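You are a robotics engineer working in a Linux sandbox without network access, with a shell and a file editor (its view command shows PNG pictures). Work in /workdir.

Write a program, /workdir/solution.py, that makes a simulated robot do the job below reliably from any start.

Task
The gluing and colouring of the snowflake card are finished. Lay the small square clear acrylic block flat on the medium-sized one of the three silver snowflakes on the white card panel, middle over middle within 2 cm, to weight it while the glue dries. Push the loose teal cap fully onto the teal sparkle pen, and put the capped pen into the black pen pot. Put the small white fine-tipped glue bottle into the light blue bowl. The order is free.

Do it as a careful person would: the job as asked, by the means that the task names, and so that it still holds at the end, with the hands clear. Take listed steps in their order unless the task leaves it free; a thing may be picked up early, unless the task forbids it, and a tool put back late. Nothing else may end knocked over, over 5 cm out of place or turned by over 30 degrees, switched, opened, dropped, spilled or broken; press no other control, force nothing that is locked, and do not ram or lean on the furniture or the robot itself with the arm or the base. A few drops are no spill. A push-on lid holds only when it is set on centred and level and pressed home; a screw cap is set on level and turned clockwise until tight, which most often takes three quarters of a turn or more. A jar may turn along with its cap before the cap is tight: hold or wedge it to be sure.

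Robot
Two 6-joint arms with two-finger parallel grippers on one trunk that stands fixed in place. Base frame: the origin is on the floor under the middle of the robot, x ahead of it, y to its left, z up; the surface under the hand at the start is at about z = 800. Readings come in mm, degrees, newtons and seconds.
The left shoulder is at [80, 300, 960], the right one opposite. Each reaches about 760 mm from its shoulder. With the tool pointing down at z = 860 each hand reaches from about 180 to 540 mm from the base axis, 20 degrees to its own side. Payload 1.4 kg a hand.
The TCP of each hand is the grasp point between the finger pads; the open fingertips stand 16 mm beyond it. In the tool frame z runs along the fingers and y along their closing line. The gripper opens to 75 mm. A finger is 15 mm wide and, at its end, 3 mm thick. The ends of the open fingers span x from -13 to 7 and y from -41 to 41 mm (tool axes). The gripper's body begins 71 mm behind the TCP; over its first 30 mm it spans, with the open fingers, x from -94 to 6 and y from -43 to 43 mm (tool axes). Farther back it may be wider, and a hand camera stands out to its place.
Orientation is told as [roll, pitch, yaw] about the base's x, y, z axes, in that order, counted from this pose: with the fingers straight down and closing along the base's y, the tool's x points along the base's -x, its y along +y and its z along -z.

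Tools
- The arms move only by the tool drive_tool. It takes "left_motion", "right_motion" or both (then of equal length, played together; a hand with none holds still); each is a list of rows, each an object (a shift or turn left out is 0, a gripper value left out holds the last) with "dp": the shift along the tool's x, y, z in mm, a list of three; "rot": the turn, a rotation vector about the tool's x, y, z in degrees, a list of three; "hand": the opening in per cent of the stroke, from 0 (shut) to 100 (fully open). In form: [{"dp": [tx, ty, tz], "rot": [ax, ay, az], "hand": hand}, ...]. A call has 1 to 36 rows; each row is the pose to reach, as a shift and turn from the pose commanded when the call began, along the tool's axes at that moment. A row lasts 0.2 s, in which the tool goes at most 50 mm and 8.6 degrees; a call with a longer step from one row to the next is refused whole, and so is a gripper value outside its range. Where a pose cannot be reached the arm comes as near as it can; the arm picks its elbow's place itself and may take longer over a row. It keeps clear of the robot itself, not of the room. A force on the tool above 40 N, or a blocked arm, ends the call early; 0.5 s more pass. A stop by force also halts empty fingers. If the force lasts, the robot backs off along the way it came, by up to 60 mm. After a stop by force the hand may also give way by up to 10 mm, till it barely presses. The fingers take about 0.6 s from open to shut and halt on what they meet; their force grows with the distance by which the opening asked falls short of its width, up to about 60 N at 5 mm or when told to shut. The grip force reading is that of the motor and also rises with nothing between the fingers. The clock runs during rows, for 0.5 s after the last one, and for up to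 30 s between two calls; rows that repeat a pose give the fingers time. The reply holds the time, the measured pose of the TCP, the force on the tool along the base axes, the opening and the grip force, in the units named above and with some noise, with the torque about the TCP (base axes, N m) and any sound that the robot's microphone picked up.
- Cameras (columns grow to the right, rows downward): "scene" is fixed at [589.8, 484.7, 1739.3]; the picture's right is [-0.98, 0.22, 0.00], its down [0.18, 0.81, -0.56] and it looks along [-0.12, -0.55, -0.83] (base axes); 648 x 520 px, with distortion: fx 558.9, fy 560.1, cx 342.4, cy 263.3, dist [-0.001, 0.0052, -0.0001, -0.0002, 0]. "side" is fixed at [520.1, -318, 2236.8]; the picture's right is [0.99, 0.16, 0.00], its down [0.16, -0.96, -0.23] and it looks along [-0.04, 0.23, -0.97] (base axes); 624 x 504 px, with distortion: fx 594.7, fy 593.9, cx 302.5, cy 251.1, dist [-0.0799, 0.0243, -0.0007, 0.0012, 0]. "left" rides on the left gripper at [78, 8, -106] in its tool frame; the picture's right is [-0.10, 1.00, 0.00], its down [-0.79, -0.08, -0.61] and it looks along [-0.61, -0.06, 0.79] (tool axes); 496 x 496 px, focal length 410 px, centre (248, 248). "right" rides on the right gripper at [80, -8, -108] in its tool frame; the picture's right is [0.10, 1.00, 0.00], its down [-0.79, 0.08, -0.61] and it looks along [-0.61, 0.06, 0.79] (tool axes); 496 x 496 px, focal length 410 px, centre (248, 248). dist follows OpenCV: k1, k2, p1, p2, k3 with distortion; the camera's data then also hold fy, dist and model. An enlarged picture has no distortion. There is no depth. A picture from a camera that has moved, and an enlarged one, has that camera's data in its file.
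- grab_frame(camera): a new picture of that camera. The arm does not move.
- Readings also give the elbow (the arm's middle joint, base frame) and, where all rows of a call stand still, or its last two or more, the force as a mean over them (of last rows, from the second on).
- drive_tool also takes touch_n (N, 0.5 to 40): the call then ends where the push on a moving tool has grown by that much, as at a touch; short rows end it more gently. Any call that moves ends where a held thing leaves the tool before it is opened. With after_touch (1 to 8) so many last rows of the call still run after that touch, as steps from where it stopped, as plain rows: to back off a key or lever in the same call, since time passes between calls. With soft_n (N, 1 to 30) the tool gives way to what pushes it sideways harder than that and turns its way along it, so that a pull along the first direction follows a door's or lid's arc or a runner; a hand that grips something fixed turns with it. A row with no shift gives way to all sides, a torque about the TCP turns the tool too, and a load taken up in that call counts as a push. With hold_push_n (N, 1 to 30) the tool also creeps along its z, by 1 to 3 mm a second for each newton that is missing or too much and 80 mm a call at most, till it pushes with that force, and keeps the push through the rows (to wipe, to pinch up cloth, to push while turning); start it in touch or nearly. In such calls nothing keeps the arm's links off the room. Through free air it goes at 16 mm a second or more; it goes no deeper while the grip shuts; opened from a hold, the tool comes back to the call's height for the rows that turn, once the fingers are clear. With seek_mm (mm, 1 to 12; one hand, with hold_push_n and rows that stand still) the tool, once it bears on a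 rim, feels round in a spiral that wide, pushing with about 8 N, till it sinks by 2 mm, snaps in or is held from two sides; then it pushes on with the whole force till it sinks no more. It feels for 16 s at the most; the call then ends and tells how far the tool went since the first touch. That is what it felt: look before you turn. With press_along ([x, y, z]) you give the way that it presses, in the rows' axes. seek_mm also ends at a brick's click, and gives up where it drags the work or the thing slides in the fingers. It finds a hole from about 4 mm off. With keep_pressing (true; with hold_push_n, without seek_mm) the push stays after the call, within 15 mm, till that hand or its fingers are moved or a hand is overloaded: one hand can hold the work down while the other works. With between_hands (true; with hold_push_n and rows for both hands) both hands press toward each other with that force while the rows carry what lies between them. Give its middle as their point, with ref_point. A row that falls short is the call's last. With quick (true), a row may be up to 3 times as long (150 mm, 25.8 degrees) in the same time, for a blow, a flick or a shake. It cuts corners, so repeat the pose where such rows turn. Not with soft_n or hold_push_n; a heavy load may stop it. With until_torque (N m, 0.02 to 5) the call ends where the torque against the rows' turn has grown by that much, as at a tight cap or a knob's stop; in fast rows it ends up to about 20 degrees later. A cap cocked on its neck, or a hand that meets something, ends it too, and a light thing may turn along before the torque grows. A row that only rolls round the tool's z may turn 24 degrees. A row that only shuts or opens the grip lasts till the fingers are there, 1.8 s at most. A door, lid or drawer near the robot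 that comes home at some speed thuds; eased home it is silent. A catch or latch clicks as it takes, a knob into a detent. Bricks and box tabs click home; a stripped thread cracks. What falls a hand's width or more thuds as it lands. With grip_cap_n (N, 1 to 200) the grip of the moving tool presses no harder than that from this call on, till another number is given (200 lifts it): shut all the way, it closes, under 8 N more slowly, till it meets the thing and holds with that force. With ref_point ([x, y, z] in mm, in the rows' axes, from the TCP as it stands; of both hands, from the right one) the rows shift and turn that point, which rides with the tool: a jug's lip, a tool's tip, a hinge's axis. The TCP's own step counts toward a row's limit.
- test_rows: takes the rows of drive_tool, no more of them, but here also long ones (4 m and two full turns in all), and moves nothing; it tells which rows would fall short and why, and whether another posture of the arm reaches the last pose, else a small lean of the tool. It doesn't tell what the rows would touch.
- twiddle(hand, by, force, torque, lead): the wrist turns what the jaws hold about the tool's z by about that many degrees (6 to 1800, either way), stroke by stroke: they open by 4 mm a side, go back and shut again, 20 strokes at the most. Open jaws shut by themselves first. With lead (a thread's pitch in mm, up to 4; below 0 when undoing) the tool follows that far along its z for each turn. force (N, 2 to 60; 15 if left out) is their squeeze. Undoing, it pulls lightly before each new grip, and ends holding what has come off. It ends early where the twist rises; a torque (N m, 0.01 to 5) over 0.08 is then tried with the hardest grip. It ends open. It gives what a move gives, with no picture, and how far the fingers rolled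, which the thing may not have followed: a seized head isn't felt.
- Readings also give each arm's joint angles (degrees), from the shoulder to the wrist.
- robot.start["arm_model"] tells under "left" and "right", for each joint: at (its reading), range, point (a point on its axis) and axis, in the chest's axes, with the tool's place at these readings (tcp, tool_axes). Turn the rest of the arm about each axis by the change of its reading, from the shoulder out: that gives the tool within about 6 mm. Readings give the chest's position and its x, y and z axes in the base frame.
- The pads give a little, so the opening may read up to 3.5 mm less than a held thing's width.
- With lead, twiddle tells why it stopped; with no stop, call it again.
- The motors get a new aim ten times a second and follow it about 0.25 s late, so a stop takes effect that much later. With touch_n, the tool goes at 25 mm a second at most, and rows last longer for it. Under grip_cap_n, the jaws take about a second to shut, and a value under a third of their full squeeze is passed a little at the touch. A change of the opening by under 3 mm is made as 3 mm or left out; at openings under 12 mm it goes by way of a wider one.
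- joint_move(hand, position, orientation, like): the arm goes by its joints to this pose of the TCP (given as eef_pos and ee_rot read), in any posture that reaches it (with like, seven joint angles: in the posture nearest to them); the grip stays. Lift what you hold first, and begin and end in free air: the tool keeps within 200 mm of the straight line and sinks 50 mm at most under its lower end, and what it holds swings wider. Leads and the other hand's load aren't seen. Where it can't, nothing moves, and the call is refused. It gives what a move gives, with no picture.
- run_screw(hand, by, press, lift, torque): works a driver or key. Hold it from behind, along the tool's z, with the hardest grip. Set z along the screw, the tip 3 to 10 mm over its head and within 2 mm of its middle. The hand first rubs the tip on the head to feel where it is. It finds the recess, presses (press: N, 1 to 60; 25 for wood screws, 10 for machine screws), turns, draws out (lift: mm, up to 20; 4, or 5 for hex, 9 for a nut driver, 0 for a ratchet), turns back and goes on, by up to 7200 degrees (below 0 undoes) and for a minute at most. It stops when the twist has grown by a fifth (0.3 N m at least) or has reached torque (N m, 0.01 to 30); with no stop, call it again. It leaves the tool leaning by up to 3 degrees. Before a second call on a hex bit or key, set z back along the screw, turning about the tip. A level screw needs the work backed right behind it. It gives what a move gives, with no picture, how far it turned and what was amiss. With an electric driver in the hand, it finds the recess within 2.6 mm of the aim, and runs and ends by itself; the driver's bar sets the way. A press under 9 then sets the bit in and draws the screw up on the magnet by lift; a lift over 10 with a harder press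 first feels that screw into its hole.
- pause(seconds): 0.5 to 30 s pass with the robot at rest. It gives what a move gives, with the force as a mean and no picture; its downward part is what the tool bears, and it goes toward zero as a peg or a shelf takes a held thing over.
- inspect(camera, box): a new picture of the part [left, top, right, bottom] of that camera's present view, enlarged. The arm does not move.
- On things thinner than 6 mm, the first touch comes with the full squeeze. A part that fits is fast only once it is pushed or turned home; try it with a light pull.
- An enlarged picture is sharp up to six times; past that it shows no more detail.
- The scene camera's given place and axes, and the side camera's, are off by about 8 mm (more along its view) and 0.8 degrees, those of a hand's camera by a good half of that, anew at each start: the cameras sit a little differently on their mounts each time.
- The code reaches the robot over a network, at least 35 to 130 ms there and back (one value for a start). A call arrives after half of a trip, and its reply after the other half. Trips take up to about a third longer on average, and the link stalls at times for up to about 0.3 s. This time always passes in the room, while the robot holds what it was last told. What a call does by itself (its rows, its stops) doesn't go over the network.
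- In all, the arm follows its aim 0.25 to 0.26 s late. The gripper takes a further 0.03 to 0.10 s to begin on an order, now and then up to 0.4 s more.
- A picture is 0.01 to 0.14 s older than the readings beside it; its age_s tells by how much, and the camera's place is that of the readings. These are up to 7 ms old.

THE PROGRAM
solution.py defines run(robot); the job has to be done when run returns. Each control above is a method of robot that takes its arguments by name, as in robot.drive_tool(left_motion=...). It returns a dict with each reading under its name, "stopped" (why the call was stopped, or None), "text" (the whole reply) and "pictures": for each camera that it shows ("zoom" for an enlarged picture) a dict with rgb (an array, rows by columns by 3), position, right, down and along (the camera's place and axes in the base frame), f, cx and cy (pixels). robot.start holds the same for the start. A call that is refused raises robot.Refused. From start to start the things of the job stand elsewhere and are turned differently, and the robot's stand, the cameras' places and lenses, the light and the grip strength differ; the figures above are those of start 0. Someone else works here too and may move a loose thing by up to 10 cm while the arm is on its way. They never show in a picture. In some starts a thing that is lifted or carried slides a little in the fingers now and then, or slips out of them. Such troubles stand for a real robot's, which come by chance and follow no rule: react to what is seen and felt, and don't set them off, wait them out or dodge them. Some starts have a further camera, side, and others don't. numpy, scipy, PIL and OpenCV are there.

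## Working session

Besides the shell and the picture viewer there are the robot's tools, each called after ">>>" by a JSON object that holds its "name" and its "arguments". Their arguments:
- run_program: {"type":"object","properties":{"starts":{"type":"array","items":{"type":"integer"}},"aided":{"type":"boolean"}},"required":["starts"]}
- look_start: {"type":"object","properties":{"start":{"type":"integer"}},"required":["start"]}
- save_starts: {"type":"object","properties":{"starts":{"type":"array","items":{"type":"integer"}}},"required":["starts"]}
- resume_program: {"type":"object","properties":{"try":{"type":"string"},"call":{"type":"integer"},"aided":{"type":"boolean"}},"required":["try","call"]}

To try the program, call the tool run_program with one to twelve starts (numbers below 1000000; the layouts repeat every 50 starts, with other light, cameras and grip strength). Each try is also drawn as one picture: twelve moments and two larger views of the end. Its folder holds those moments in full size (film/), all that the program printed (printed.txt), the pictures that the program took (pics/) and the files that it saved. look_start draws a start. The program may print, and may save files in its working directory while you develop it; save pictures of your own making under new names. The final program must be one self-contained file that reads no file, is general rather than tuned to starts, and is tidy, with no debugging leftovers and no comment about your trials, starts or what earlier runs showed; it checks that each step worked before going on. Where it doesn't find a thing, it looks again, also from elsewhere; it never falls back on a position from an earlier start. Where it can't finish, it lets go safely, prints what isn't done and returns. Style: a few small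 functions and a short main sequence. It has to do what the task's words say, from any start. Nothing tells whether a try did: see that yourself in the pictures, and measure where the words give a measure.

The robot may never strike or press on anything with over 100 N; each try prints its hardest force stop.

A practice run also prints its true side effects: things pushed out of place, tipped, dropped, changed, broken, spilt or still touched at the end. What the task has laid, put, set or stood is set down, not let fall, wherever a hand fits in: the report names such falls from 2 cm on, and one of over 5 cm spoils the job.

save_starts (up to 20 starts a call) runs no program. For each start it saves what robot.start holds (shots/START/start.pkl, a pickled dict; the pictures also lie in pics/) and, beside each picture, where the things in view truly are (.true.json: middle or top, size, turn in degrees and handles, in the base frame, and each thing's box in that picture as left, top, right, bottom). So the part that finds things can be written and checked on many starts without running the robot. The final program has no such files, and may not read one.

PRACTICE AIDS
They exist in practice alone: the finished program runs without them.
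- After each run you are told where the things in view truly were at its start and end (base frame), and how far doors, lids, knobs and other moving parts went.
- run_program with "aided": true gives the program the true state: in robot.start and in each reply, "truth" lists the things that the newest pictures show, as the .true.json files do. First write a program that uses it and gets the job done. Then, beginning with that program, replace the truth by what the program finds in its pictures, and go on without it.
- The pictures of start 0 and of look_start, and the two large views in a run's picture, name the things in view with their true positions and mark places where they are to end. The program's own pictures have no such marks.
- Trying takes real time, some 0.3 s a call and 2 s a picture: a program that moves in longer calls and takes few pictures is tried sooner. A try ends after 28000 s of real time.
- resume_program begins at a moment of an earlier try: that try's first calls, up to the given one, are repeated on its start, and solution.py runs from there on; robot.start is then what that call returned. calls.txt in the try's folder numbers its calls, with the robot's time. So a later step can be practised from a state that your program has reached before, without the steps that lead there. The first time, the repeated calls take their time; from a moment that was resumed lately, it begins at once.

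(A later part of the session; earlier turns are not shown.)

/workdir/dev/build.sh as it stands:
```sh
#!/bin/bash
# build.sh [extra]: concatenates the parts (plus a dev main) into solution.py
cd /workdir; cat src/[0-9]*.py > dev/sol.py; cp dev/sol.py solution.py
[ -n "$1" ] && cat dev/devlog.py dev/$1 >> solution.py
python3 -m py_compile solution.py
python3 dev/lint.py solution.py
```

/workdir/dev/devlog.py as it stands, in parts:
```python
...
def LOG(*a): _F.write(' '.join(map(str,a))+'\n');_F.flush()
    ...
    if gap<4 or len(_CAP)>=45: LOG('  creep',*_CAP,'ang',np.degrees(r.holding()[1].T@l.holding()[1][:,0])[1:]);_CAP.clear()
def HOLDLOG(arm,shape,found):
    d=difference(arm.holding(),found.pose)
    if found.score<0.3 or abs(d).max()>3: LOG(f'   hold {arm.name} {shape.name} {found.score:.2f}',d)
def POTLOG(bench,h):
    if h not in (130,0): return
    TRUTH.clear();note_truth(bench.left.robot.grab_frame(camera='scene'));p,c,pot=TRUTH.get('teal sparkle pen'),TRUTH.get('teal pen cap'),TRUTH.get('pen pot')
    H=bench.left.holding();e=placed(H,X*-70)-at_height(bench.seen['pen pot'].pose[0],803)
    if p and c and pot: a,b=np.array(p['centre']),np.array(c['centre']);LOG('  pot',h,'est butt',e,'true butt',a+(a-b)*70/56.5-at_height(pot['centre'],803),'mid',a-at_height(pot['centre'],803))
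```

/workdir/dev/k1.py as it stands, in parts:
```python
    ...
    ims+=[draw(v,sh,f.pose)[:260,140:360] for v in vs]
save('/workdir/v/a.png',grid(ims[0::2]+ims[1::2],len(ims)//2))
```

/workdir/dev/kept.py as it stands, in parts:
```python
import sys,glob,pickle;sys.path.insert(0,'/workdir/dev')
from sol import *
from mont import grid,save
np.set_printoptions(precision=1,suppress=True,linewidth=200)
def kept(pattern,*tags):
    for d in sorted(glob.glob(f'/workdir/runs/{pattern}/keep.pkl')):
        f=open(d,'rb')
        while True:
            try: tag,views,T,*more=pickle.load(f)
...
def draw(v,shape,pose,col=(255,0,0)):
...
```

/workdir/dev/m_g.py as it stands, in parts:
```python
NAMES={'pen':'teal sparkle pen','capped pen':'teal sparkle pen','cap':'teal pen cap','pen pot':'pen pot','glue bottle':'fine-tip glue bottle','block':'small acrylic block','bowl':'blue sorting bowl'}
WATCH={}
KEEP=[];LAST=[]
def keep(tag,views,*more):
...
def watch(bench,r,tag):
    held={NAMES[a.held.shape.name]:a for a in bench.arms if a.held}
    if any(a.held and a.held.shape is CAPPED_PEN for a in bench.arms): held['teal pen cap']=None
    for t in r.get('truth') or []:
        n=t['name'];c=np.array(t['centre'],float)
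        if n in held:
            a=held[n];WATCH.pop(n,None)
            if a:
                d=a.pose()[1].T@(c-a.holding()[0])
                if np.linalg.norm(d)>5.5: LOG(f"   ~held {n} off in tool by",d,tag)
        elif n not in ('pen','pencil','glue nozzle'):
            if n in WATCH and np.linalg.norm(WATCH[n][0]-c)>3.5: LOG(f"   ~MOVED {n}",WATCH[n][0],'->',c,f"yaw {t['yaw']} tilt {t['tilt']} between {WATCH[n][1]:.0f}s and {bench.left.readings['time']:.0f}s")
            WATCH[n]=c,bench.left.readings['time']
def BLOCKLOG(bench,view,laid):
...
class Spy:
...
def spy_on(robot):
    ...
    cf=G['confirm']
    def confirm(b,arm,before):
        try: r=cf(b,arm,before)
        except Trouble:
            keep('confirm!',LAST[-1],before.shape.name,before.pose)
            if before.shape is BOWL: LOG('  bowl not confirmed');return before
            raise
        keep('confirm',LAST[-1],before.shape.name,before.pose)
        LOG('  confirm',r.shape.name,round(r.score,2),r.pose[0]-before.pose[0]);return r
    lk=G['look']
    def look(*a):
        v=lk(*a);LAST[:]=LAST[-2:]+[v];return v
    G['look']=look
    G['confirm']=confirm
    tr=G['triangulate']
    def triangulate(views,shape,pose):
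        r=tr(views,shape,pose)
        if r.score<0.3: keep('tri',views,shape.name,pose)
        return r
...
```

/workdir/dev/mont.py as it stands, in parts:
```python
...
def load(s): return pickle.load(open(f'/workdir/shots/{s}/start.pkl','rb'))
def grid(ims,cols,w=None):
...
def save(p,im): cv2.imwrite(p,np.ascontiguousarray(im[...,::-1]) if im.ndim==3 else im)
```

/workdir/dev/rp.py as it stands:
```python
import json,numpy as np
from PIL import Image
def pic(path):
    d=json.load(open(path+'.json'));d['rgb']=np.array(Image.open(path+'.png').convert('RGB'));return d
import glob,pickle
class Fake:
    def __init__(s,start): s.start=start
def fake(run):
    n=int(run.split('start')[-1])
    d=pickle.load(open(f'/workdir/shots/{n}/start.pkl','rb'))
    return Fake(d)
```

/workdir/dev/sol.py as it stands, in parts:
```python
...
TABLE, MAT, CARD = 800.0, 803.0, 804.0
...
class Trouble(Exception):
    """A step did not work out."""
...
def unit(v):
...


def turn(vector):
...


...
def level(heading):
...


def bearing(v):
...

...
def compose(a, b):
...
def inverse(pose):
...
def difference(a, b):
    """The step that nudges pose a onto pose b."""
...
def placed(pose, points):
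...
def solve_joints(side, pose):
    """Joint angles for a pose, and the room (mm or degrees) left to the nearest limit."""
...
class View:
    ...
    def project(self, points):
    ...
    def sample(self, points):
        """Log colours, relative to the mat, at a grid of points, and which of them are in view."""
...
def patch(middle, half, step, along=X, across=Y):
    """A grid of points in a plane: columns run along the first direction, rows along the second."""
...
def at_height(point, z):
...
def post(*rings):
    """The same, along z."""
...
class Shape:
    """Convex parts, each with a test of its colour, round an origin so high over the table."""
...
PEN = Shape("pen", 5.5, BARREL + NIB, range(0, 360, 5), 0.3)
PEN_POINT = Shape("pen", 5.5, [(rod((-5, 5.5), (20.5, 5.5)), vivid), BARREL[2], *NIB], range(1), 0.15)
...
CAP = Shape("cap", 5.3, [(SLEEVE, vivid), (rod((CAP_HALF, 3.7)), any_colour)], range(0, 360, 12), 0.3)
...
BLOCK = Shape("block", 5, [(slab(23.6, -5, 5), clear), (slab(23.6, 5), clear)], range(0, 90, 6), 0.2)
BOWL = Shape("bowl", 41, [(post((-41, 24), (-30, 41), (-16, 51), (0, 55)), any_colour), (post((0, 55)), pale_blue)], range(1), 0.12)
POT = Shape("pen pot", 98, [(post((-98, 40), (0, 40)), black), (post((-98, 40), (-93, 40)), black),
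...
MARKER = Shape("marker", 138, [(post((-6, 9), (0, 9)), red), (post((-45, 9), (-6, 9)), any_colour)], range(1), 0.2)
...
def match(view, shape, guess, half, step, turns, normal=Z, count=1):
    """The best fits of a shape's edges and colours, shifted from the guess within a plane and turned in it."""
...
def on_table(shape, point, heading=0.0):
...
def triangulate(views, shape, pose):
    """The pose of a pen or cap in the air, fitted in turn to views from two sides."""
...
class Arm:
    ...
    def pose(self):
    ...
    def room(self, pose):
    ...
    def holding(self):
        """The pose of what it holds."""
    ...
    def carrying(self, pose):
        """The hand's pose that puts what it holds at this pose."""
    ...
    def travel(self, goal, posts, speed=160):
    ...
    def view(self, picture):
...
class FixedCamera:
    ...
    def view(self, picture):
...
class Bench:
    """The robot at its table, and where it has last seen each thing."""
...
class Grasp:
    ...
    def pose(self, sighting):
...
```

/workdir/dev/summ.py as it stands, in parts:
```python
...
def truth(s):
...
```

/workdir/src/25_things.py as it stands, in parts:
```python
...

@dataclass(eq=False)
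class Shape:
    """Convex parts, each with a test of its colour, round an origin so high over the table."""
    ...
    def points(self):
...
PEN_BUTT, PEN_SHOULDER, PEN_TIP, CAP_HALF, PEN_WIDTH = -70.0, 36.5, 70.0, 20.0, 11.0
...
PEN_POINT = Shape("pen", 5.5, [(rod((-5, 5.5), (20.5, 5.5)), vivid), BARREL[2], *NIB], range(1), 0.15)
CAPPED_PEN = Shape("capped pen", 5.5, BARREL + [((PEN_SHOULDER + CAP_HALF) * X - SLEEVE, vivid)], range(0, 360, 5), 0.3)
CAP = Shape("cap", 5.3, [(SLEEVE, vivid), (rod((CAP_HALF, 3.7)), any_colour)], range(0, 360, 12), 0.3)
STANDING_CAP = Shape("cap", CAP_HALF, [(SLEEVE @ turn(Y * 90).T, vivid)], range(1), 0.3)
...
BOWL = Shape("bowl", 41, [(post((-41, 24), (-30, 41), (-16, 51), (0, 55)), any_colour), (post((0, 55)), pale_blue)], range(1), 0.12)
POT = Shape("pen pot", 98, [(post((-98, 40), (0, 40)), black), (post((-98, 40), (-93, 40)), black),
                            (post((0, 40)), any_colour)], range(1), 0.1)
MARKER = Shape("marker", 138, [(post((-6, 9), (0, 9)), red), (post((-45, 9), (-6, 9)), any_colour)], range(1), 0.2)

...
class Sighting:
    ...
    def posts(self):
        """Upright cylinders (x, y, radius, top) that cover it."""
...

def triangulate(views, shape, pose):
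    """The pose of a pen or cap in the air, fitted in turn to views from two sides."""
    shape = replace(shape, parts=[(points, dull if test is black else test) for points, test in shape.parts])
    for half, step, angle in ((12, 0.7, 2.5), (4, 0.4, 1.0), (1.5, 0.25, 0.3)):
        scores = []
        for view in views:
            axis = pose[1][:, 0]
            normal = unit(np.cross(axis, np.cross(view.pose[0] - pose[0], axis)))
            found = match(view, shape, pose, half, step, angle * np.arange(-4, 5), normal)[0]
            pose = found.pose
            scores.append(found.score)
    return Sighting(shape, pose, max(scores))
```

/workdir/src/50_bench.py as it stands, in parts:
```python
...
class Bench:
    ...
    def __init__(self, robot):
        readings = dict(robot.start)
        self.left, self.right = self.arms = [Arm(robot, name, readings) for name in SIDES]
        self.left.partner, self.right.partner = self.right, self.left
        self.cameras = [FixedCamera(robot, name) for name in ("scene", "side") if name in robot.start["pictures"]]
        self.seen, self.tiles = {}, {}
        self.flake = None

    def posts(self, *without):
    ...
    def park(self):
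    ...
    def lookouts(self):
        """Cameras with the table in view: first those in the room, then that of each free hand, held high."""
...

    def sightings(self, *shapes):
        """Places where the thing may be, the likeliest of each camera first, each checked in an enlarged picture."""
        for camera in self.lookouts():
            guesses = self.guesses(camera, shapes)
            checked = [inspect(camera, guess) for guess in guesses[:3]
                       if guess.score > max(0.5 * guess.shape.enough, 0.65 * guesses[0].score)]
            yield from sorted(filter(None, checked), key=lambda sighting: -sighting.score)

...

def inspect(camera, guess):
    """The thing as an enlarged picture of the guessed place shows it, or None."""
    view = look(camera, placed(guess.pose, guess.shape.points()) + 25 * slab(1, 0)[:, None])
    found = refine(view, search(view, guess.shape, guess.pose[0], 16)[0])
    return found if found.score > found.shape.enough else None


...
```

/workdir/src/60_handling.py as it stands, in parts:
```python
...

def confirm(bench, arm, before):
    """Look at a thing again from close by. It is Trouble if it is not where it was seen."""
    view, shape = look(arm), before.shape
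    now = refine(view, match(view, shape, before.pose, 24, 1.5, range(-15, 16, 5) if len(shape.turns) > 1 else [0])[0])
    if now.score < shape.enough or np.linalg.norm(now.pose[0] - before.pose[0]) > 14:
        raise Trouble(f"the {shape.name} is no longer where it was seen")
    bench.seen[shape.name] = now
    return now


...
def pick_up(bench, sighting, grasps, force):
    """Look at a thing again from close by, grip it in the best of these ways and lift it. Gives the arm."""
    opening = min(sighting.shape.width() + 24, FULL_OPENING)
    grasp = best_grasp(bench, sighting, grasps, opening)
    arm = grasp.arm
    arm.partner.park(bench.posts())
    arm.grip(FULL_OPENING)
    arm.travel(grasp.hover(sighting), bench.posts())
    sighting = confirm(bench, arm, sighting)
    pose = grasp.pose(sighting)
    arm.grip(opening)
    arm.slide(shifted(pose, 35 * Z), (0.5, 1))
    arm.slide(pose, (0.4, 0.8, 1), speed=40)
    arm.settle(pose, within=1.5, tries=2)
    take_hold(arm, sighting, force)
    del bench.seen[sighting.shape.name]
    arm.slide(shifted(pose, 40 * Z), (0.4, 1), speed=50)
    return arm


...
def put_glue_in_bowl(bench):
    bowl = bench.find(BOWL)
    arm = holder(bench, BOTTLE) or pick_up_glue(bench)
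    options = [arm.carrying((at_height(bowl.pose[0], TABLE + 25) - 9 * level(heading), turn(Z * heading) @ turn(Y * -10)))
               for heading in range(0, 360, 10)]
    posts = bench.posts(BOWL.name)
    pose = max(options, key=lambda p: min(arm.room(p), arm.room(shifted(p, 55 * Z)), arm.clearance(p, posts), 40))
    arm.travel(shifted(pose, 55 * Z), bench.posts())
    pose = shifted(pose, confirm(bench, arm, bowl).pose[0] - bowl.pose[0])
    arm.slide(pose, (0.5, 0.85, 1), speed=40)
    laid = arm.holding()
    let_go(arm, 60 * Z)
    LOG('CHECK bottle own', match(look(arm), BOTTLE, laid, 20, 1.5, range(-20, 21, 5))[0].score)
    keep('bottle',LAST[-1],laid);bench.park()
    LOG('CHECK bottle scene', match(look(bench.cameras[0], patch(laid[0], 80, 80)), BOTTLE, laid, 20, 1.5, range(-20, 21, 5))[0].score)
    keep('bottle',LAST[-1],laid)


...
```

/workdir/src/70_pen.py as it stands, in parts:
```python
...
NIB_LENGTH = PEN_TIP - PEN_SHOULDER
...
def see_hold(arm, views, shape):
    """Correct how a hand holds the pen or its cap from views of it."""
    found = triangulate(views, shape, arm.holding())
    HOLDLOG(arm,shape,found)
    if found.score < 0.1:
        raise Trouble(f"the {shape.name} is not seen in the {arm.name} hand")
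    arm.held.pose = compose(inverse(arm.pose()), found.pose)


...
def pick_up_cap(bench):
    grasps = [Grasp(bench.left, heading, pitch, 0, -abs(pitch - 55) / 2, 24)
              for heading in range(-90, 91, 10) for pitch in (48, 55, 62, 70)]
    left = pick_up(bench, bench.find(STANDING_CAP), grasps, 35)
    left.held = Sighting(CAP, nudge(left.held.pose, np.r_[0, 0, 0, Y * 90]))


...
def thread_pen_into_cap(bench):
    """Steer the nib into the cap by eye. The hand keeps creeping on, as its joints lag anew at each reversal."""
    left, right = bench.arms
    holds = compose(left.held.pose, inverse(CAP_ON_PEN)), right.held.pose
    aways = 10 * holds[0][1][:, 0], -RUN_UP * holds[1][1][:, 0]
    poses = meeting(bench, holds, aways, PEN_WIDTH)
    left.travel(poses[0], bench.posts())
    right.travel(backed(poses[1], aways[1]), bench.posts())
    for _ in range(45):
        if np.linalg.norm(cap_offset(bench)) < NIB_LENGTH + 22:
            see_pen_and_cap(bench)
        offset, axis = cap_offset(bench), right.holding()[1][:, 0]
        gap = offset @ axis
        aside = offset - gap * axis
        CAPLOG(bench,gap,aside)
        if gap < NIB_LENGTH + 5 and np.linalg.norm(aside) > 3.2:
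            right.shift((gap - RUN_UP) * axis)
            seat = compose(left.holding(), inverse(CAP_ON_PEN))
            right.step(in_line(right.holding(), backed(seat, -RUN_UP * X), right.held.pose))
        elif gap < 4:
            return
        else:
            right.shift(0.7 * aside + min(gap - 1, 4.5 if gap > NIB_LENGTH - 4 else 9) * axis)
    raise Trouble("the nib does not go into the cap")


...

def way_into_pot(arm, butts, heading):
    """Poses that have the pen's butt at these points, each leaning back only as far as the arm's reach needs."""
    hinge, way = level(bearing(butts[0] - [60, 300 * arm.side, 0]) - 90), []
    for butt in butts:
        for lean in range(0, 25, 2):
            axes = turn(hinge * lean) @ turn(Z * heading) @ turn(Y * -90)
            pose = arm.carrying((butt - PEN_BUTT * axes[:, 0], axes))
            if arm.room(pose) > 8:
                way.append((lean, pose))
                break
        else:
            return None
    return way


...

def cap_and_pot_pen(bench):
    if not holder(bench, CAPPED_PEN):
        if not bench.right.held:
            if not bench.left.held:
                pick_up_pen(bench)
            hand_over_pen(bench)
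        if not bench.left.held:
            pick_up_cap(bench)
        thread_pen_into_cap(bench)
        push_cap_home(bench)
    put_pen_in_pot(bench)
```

```bash
cd /workdir && sed -i 's/post((-41, 24), (-30, 41), (-16, 51), (0, 55)), any_colour), (post((0, 55)), pale_blue)\], range(1), 0.12)/post((-41, 24), (-30, 39), (-16, 49), (0, 53)), any_colour), (post((0, 53)), pale_blue)], range(1), 0.2)/' src/25_things.py && dev/build.sh m_g.py && cat >> dev/kept.py <<'EOF'
import json
from rp import pic,fake
from summ import truth
def runviews(run):
    """all pictures of a run as (name, View)"""
    st=pickle.load(open(f'/workdir/runs/{run}/state.pkl','rb'));b=Bench(fake(run))
    for a,e,g in zip(b.arms,st['errors'],st['grey']): a.errors,a.grey=e,g
    for c,(e,g) in zip(b.cameras,st['cams']): c.error,c.grey=e,g
    b.flake=st['flake'];out=[]
    for f in sorted(glob.glob(f'/workdir/runs/{run}/pics/*.png'),key=lambda f:int(f.split('/')[-1].split('_')[0])):
        n=f.split('/')[-1][:-4];out.append(n)
    def get(n):
        p=pic(f'/workdir/runs/{run}/pics/{n}');k=n.split('_')[1]
        if k=='zoom':
            c=[c for c in b.cameras if np.linalg.norm(np.subtract(p['position'],b.left.robot.start['pictures'][c.name]['position']))<1]
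            cam=c[0] if c else b.left if p['position'][1]>0 else b.right
        else: cam={c.name:c for c in b.cameras+b.arms}[k]
        return cam.view(p)
    return b,out,get
EOF
cat > dev/k4.py <<'EOF'
from kept import *
import sol
D=[]
for run in sorted(glob.glob('/workdir/runs/024_*')):
    run=run.split('/')[-1];s=int(run.split('start')[-1]);T=truth(s);b,names,get=runviews(run)
    pot=np.array(T['pen pot']['centre'],float);m=[t for t in T['inpot'].values() if 'marker' in t['name']][0]
    for n in names:
        if 'zoom' in n and int(n.split('_')[0])>50:
            v=get(n);px=v.project(at_height(pot,900))
            if v.picture['f']>1500 and abs(px-np.array(v.picture['rgb'].shape[1::-1])/2).max()<150: D.append((run,v,pot,np.array(m['centre'],float)));break
ims=[]
for run,v,pot,m in D:
    f=match(v,MARKER,on_table(MARKER,pot),22,1.0,[0])[0]
    c,_=v.sample(patch(at_height(m,939),4,1));print(run,round(f.score,2),(f.pose[0]-m)[:2],np.round(np.median(c,axis=(0,1))*100), 'wood',np.round(100*np.median(v.sample(patch(at_height(m,939),80,2))[0],axis=(0,1))))
    im=draw(v,MARKER,f.pose);x,y=v.project(at_height(pot,939)).astype(int);ims.append(np.pad(im,((200,200),(200,200),(0,0)))[y+100:y+350,x+75:x+325])
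save('/workdir/v/a.png',grid(ims,6))
pickle.dump(D,open('/tmp/marker.pkl','wb'))
EOF
cd dev; python3 k4.py
```

```text
024_start1 0.06 [ 0. -1.] [ 17. -57. -56.] wood [26. 10. -5.]
024_start2 0.06 [ 3. -2.] [ 17. -59. -55.] wood [26. 10. -3.]
024_start3 0.33 [0. 0.] [ 13. -82. -82.] wood [ 15.  -1. -19.]
024_start4 0.09 [4. 0.] [  7. -81. -79.] wood [ 13.  -5. -23.]
024_start5 0.25 [3. 0.] [ 14. -61. -60.] wood [ -2. -24. -45.]
024_start6 0.13 [0. 0.] [ 14. -78. -78.] wood [ 20.   5. -12.]
```

View /workdir/v/a.png

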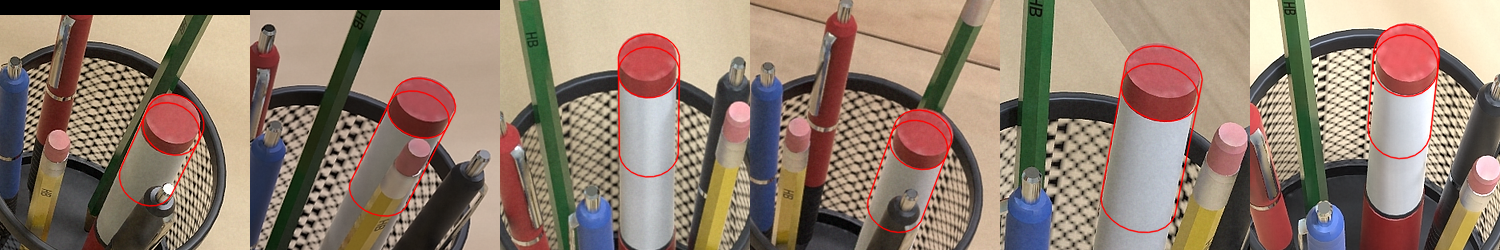

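```bash
cd /workdir && cat > dev/k5.py <<'EOF'
from kept import *
D=pickle.load(open('/tmp/marker.pkl','rb'))
for parts in ([(post((-6,9),(0,9)),red)],[(post((-6,9),(0,9)),red),(post((0,9)),red)],[(post((-6,9),(0,9)),red),(post((-14,9),(-6,9)),any_colour)]):
    M=Shape('marker',138,parts,range(1),0.2)
    R=[match(v,M,on_table(M,pot),22,1.0,[0],count=2) for run,v,pot,m in D]
    print([(round(float(f[0].score),2),round(float(np.linalg.norm((f[0].pose[0]-d[3])[:2])))) for f,d in zip(R,D)])
def tri2(views,shape,pose,passes):
    shape = replace(shape, parts=[(points, dull if test is black else test) for points, test in shape.parts])
    for half, step, angle in passes:
        scores=[]
        for view in views:
            found = match(view, shape, pose, half, step, angle * np.arange(-4, 5), unit(view.pose[0]-pose[0]))[0]
            pose = found.pose;scores.append(found.score)
    return pose,np.array(scores)
for run,tag,vs,T,name,pose in kept('024_*','tri'):
    cap=name=='pen' and vs[0].pose[0][1]<vs[1].pose[0][1]
    sh=PEN_POINT if cap else PEN if name=='pen' else CAP
    f=triangulate(vs,sh,pose);p,s=tri2(vs,sh,pose,((12, 0.7, 2.5), (4, 0.4, 1.0), (1.5, 0.25, 0.3)))
    print(run[4:],cap,difference(pose,f.pose),difference(pose,p),np.round(100*s))
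EOF
cd dev; python3 k5.py
```

```text
[(0.35, 1), (0.54, 4), (0.53, 0), (0.45, 4), (0.62, 3), (0.1, 0)]
[(0.35, 1), (0.43, 4), (0.46, 0), (0.39, 3), (0.48, 3), (0.24, 1)]
[(0.26, 2), (0.32, 4), (0.28, 0), (0.28, 4), (0.28, 3), (0.17, 1)]
start1 False [-0.1  0.4 -2.4  0.  -0.3  0.2] [-0.8  0.5 -2.3  1.4 -0.4  0.4] [53. 31.]
start1 True [ 0.   1.2  1.4  0.  -0.1 -1.2] [-0.9  1.7  1.4  0.3 -0.4  0.2] [30. 34.]
start1 True [ 0.6  1.4  1.6  0.  -0.1 -1.2] [-0.4  2.1  1.3  0.5 -0.6  0.2] [31. 47.]
start1 True [ 0.3  0.1 -0.3  0.  -0.  -0.2] [-0.9  0.8 -0.3 -0.8 -0.4  0.9] [34. 51.]
start1 True [-0.4  0.2 -0.  -0.  -0.1 -1.2] [-1.2  1.1  0.2  0.2 -0.  -0.1] [32. 37.]
start1 True [ 1.  -0.1  0.   0.  -0.  -0.2] [-0.5  0.8 -0.1 -1.2 -0.3  1.3] [34. 50.]
start2 False [ 0.5  0.5  0.6 -0.  -0.   0.3] [0.2 0.6 0.6 0.1 0.  0.2] [51. 24.]
start2 True [-2.8 -0.3 -1.9  0.  -0.3  0.3] [-1.3 -1.3 -1.6  0.1  0.1 -0.2] [37.  7.]
start2 True [-2.5 -0.1 -1.5 -0.  -0.6  0. ] [-1.7 -0.7 -1.3  1.2 -0.3 -0.7] [34.  7.]
start2 True [-1.4 -0.4 -2.6  0.  -0.3  0.3] [-0.8 -1.  -2.6  0.2 -0.2  0. ] [37.  7.]
start3 False [ 5.6 -0.1 -2.1  0.  -0.2 -0.2] [ 0.7  1.6  0.3 -0.5  0.  -1. ] [18. 17.]
start4 True [-6.4 -1.  -7.3 -0.   1.4 -1.5] [-4.8 -1.  -7.1  3.4  1.9  0.7] [8. 7.]
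start4 True [-6.4 -1.2 -7.3  0.   1.3  0.3] [-5.8 -0.7 -6.9  2.8  1.9  0.1] [ 9. 21.]
start4 True [-4.2 -1.  -7.1 -0.   1.2  1.7] [-4.1 -1.5 -6.7  4.6  1.9  1.6] [13. 27.]
start5 False [ 0.2 -0.3 -4.4 -0.  -0.3  0. ] [ 2.4 -1.2 -4.4  0.4 -0.2  0. ] [40. 27.]
start5 True [ 0.7  0.7  0.6 -0.  -0.  -0.3] [ 0.2  1.1  0.7  0.2 -0.2  0.1] [39. 25.]
start5 True [ 1.   0.4  2.8  0.  -1.5 -0.2] [ 0.4  1.1  2.9  2.8 -1.9 -0.1] [29. 41.]
start6 True [ 0.8  1.4 -1.4 -0.   4.1 -0.5] [-0.2  2.5 -1.8 -6.3  3.8  0.7] [34. 34.]
start6 True [-0.1  1.6 -1.6  0.   4.  -0.3] [-0.3  3.2 -2.1 -6.1  3.7  0.5] [32. 33.]
start6 True [ 2.2  2.4 -1.  -0.   3.7 -1. ] [ 0.1  3.  -1.1 -7.3  3.6  1.3] [31. 35.]
start6 True [ 1.  -0.6 -0.7 -0.  -0.4 -1.2] [-0.9  0.5 -0.7 -1.4  0.   0.8] [27. 46.]
start6 True [-0.4  0.   0.3  0.   0.   0. ] [-2.   0.9 -0.  -2.2 -0.4  1.7] [22. 51.]
start6 True [-1.4 -0.4 -0.4 -0.   0.4  1.9] [-1.5  0.6 -0.6 -1.4 -0.1  1. ] [33. 26.]
```

```bash
cd /workdir && python3 - <<'EOF'
def sub(p,a,b,n=1):
    s=open(p).read();assert a in s,(p,a);open(p,'w').write(s.replace(a,b) if n==0 else s.replace(a,b,n))
p='src/25_things.py';s=open(p).read()
i=s.index('def triangulate')
s=s[:i]+'''def triangulate(views, shape, pose):
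    """The pose of a pen or cap in the air, fitted in turn to views from two sides, and each view's score."""
    shape = replace(shape, parts=[(points, dull if test is black else test) for points, test in shape.parts])
    for half, step, angle in ((14, 0.7, 2.5), (7, 0.45, 1.0), (7, 0.35, 0.3)):
        scores = []
        for view in views:
            found = match(view, shape, pose, half, step, angle * np.arange(-4, 5), unit(view.pose[0] - pose[0]))[0]
            pose = found.pose
            scores.append(found.score)
    return pose, scores


'''
open(p,'w').write(s)
sub(p,"(post((-45, 9), (-6, 9)), any_colour)], range(1), 0.2)","(post((0, 9)), red)], range(1), 0.1)")

p='src/50_bench.py'
sub(p,"        self.seen, self.tiles = {}, {}\n","        self.seen, self.tiles = {}, {}\n        self.doubted = []  # sightings on which a grasp has failed\n")
s=open(p).read()
i,j=s.index('    def sightings'),s.index('def inspect')
s=s[:i]+'''    def belief(self, sighting):
        """Its score, less for each grasp that failed there. A standing cap also looks like a lying one."""
        doubts = sum(old.shape is sighting.shape and np.linalg.norm(old.pose[0] - sighting.pose[0]) < 15
                     for old in self.doubted)
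        return sighting.score * 0.65**doubts * (1.25 if sighting.shape is STANDING_CAP else 1)

    def search(self, shapes):
        """The likeliest place that an enlarged picture bears out, from the first camera that shows any."""
        self.park()
        for camera in self.lookouts():
            guesses = self.guesses(camera, shapes)
            checked = [inspect(camera, guess) for guess in guesses[:3]
                       if guess.score > max(0.5 * guess.shape.enough, 0.6 * guesses[0].score)]
            if any(checked):
                return max(filter(None, checked), key=self.belief)
        raise Trouble(f"the {shapes[0].name} is not to be seen")

    def find(self, *shapes):
        """Look for a thing, first where it was, and note its place."""
        last = self.seen.pop(shapes[0].name, None)
        found = last and last not in self.doubted and inspect(self.cameras[0], last) or self.search(shapes)
        self.seen[found.shape.name] = found
        return found


'''+s[j:]
open(p,'w').write(s)
sub('src/25_things.py','@dataclass\nclass Sighting','@dataclass(eq=False)\nclass Sighting')
sub('src/25_things.py','CAPPED_PEN = Shape("capped pen"','CAPPED_PEN = Shape("pen"')

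p='src/60_handling.py'
sub(p,'''    if now.score < shape.enough or np''','''    if now.score < 0.6 * shape.enough or np''')
sub(p,'''    bench.seen[shape.name] = now
''','')
sub(p,'''    sighting = confirm(bench, arm, sighting)
    pose = grasp.pose(sighting)
''','''    bench.doubted.append(sighting)
    sighting = confirm(arm, sighting)
    pose = grasp.pose(sighting)
''')
sub(p,'''    del bench.seen[sighting.shape.name]
''','''    del bench.seen[sighting.shape.name], bench.doubted[-1]
''')
sub(p,"def confirm(bench, arm, before)","def confirm(arm, before)")
sub(p,"confirm(bench, arm, bowl)","confirm(arm, bowl)")

p='src/70_pen.py'
sub(p,'''    found = triangulate(views, shape, arm.holding())
    HOLDLOG(arm,shape,found)
    if found.score < 0.1:
        raise Trouble(f"the {shape.name} is not seen in the {arm.name} hand")
    arm.held.pose = compose(inverse(arm.pose()), found.pose)
''','''    pose, scores = triangulate(views, shape, arm.holding())
    HOLDLOG(arm,shape,pose,scores)
    if max(scores) < 0.1:
        raise Trouble(f"the {shape.name} is not seen in the {arm.name} hand")
    arm.held.pose = compose(inverse(arm.pose()), pose)
''')
sub(p,"-abs(pitch - 55) / 2, 24)","-abs(pitch - 61) / 2, 24)")
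sub(p,"for pitch in (48, 55, 62, 70)]","for pitch in (50, 56, 61, 70)]")
sub(p,"< NIB_LENGTH + 22:","< NIB_LENGTH + 20:")
s=open(p).read()
i,j=s.index('def way_into_pot'),s.index('def cap_and_pot_pen')
s=s[:i]+'''def way_into_pot(arm, floor, free, heading):
    """Poses that lower the pen, each leaning it back only as far as the arm's reach needs, and what the way costs."""
    hinge, way, cost = level(bearing(floor - [60, 300 * arm.side, 0]) - 90), [], 0
    for height in np.linspace(200, 8, 13):
        butt = floor + height * Z + np.interp(height, (30, 130), (4, 9)) * free
        for lean in range(0, 31, 2):
            axes = turn(hinge * lean) @ turn(Z * heading) @ turn(Y * -90)
            pose = arm.carrying((butt - PEN_BUTT * axes[:, 0], axes))
            if arm.room(pose) > 6:
                break
        else:
            return np.inf, None
        way.append(pose)
        cost += lean / 8
    return cost + 12 * abs(pose[1][:, 1] @ free) + abs(solve_joints(arm.side, pose)[0][4] - 90) / 6, way


def put_pen_in_pot(bench):
    """Lower the pen butt first into the free middle of the pot, past the thick marker that stands near it."""
    left, pot = bench.left, bench.find(POT)
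    floor = at_height(pot.pose[0], MAT)
    view = look(bench.cameras[0], placed(pot.pose, post((-20, 50), (60, 50))))
    marker = match(view, MARKER, on_table(MARKER, floor), 22, 1.0, [0])[0]
    free = level(bearing(floor - marker.pose[0])) * (marker.score > MARKER.enough)
    heading = min(range(0, 360, 10), key=lambda heading: way_into_pot(left, floor, free, heading)[0])
    cost, way = way_into_pot(left, floor, free, heading)
    LOG('marker',round(marker.score,2),free,'cost',cost,'lean',way and [round(np.degrees(np.arccos(compose(p,left.held.pose)[1][2,0]))) for p in way[:8]],way and round(bearing(way[-1][1][:,2])))
    if not way:
        raise Trouble("the pen pot is out of reach")
    left.travel(way[0], bench.posts())
    for camera in bench.cameras:
        views = look(left), look(camera, placed(left.holding(), CAPPED_PEN.points() * [1.2, 4, 4]))
        pose, scores = triangulate(views, CAPPED_PEN, left.holding())
        LOG('  entry',camera.name,np.round(scores,2).tolist(),'butt by',placed(pose,X*-70)-placed(left.holding(),X*-70),'cap by',placed(pose,X*70)-placed(left.holding(),X*70));keep('entry',views,left.holding())
        if scores[-1] > 0.2:
            left.held.pose = compose(inverse(left.pose()), pose)
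            break
    for k,pose in enumerate(way_into_pot(left, floor, free, heading)[1] or way):
        left.step(pose, speed=40)
        if k in (4,12): POTLOG(bench,k)
    let_go(left, 70 * Z, extra=6)
    keep('potted',look(left),pot.pose)
    left.park(bench.posts())
    keep('potted',look(bench.cameras[0], placed(pot.pose, post((-20, 60), (70, 60)))),pot.pose)


'''+s[j:]
open(p,'w').write(s)
sub(p,"bench.find(STANDING_CAP), grasps","bench.find(STANDING_CAP, CAP), grasps")

p='dev/devlog.py';s=open(p).read()
i,j=s.index('def HOLDLOG'),s.index('def POTLOG')
s=s[:i]+'''def HOLDLOG(arm,shape,pose,scores):
    d=difference(arm.holding(),pose);d[3]=0
    if max(scores)<0.25 or abs(d).max()>4: LOG(f'   hold {arm.name} {shape.name}',np.round(scores,2).tolist(),d)
'''+s[j:]
s=s.replace("    if h not in (130,0): return\n","")
open(p,'w').write(s)
p='dev/m_g.py'
sub(p,"def confirm(b,arm,before):\n        try: r=cf(b,arm,before)","def confirm(arm,before):\n        try: r=cf(arm,before)")
sub(p,"            if before.shape is BOWL: LOG('  bowl not confirmed');return before\n","")
sub(p,"if r.score<0.3: keep","if max(r[1])<0.25: keep")
sub(p,"""                if np.linalg.norm(d)>5.5: LOG(f"   ~held {n} off in tool by",d,tag)
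""","""                if np.linalg.norm(d-OFF.get((n,a.name),0))>7: LOG(f"   ~held {n} {a.name} off in tool by",d,tag,bench.left.readings['time']);OFF[n,a.name]=d
""")
sub(p,"WATCH={}","WATCH={};OFF={}")
sub(p,"    keep=","    keep=") if 0 else None
sub(p,"elif n not in ('pen','pencil','glue nozzle'):","elif n not in ('pen','pencil','glue nozzle') and bench.left.readings['time']>=0:")
sub(p,"            if n in WATCH and np.linalg.norm(WATCH[n][0]-c)>3.5:","            if n in WATCH and np.linalg.norm(WATCH[n][0]-c)>3.5 and n not in CARRIED:")
sub(p,"            WATCH[n]=c,","            CARRIED.discard(n);WATCH[n]=c,")
sub(p,"WATCH={};","WATCH={};CARRIED=set();")
sub(p,"    lk=G['look']","""    lg=G['let_go']
    def let_go(arm,*a,**k):
        CARRIED.add(NAMES[arm.held.shape.name]);lg(arm,*a,**k)
    G['let_go']=let_go
    lk=G['look']""")
EOF
dev/build.sh m_g.py
```

```text
(no output)
```

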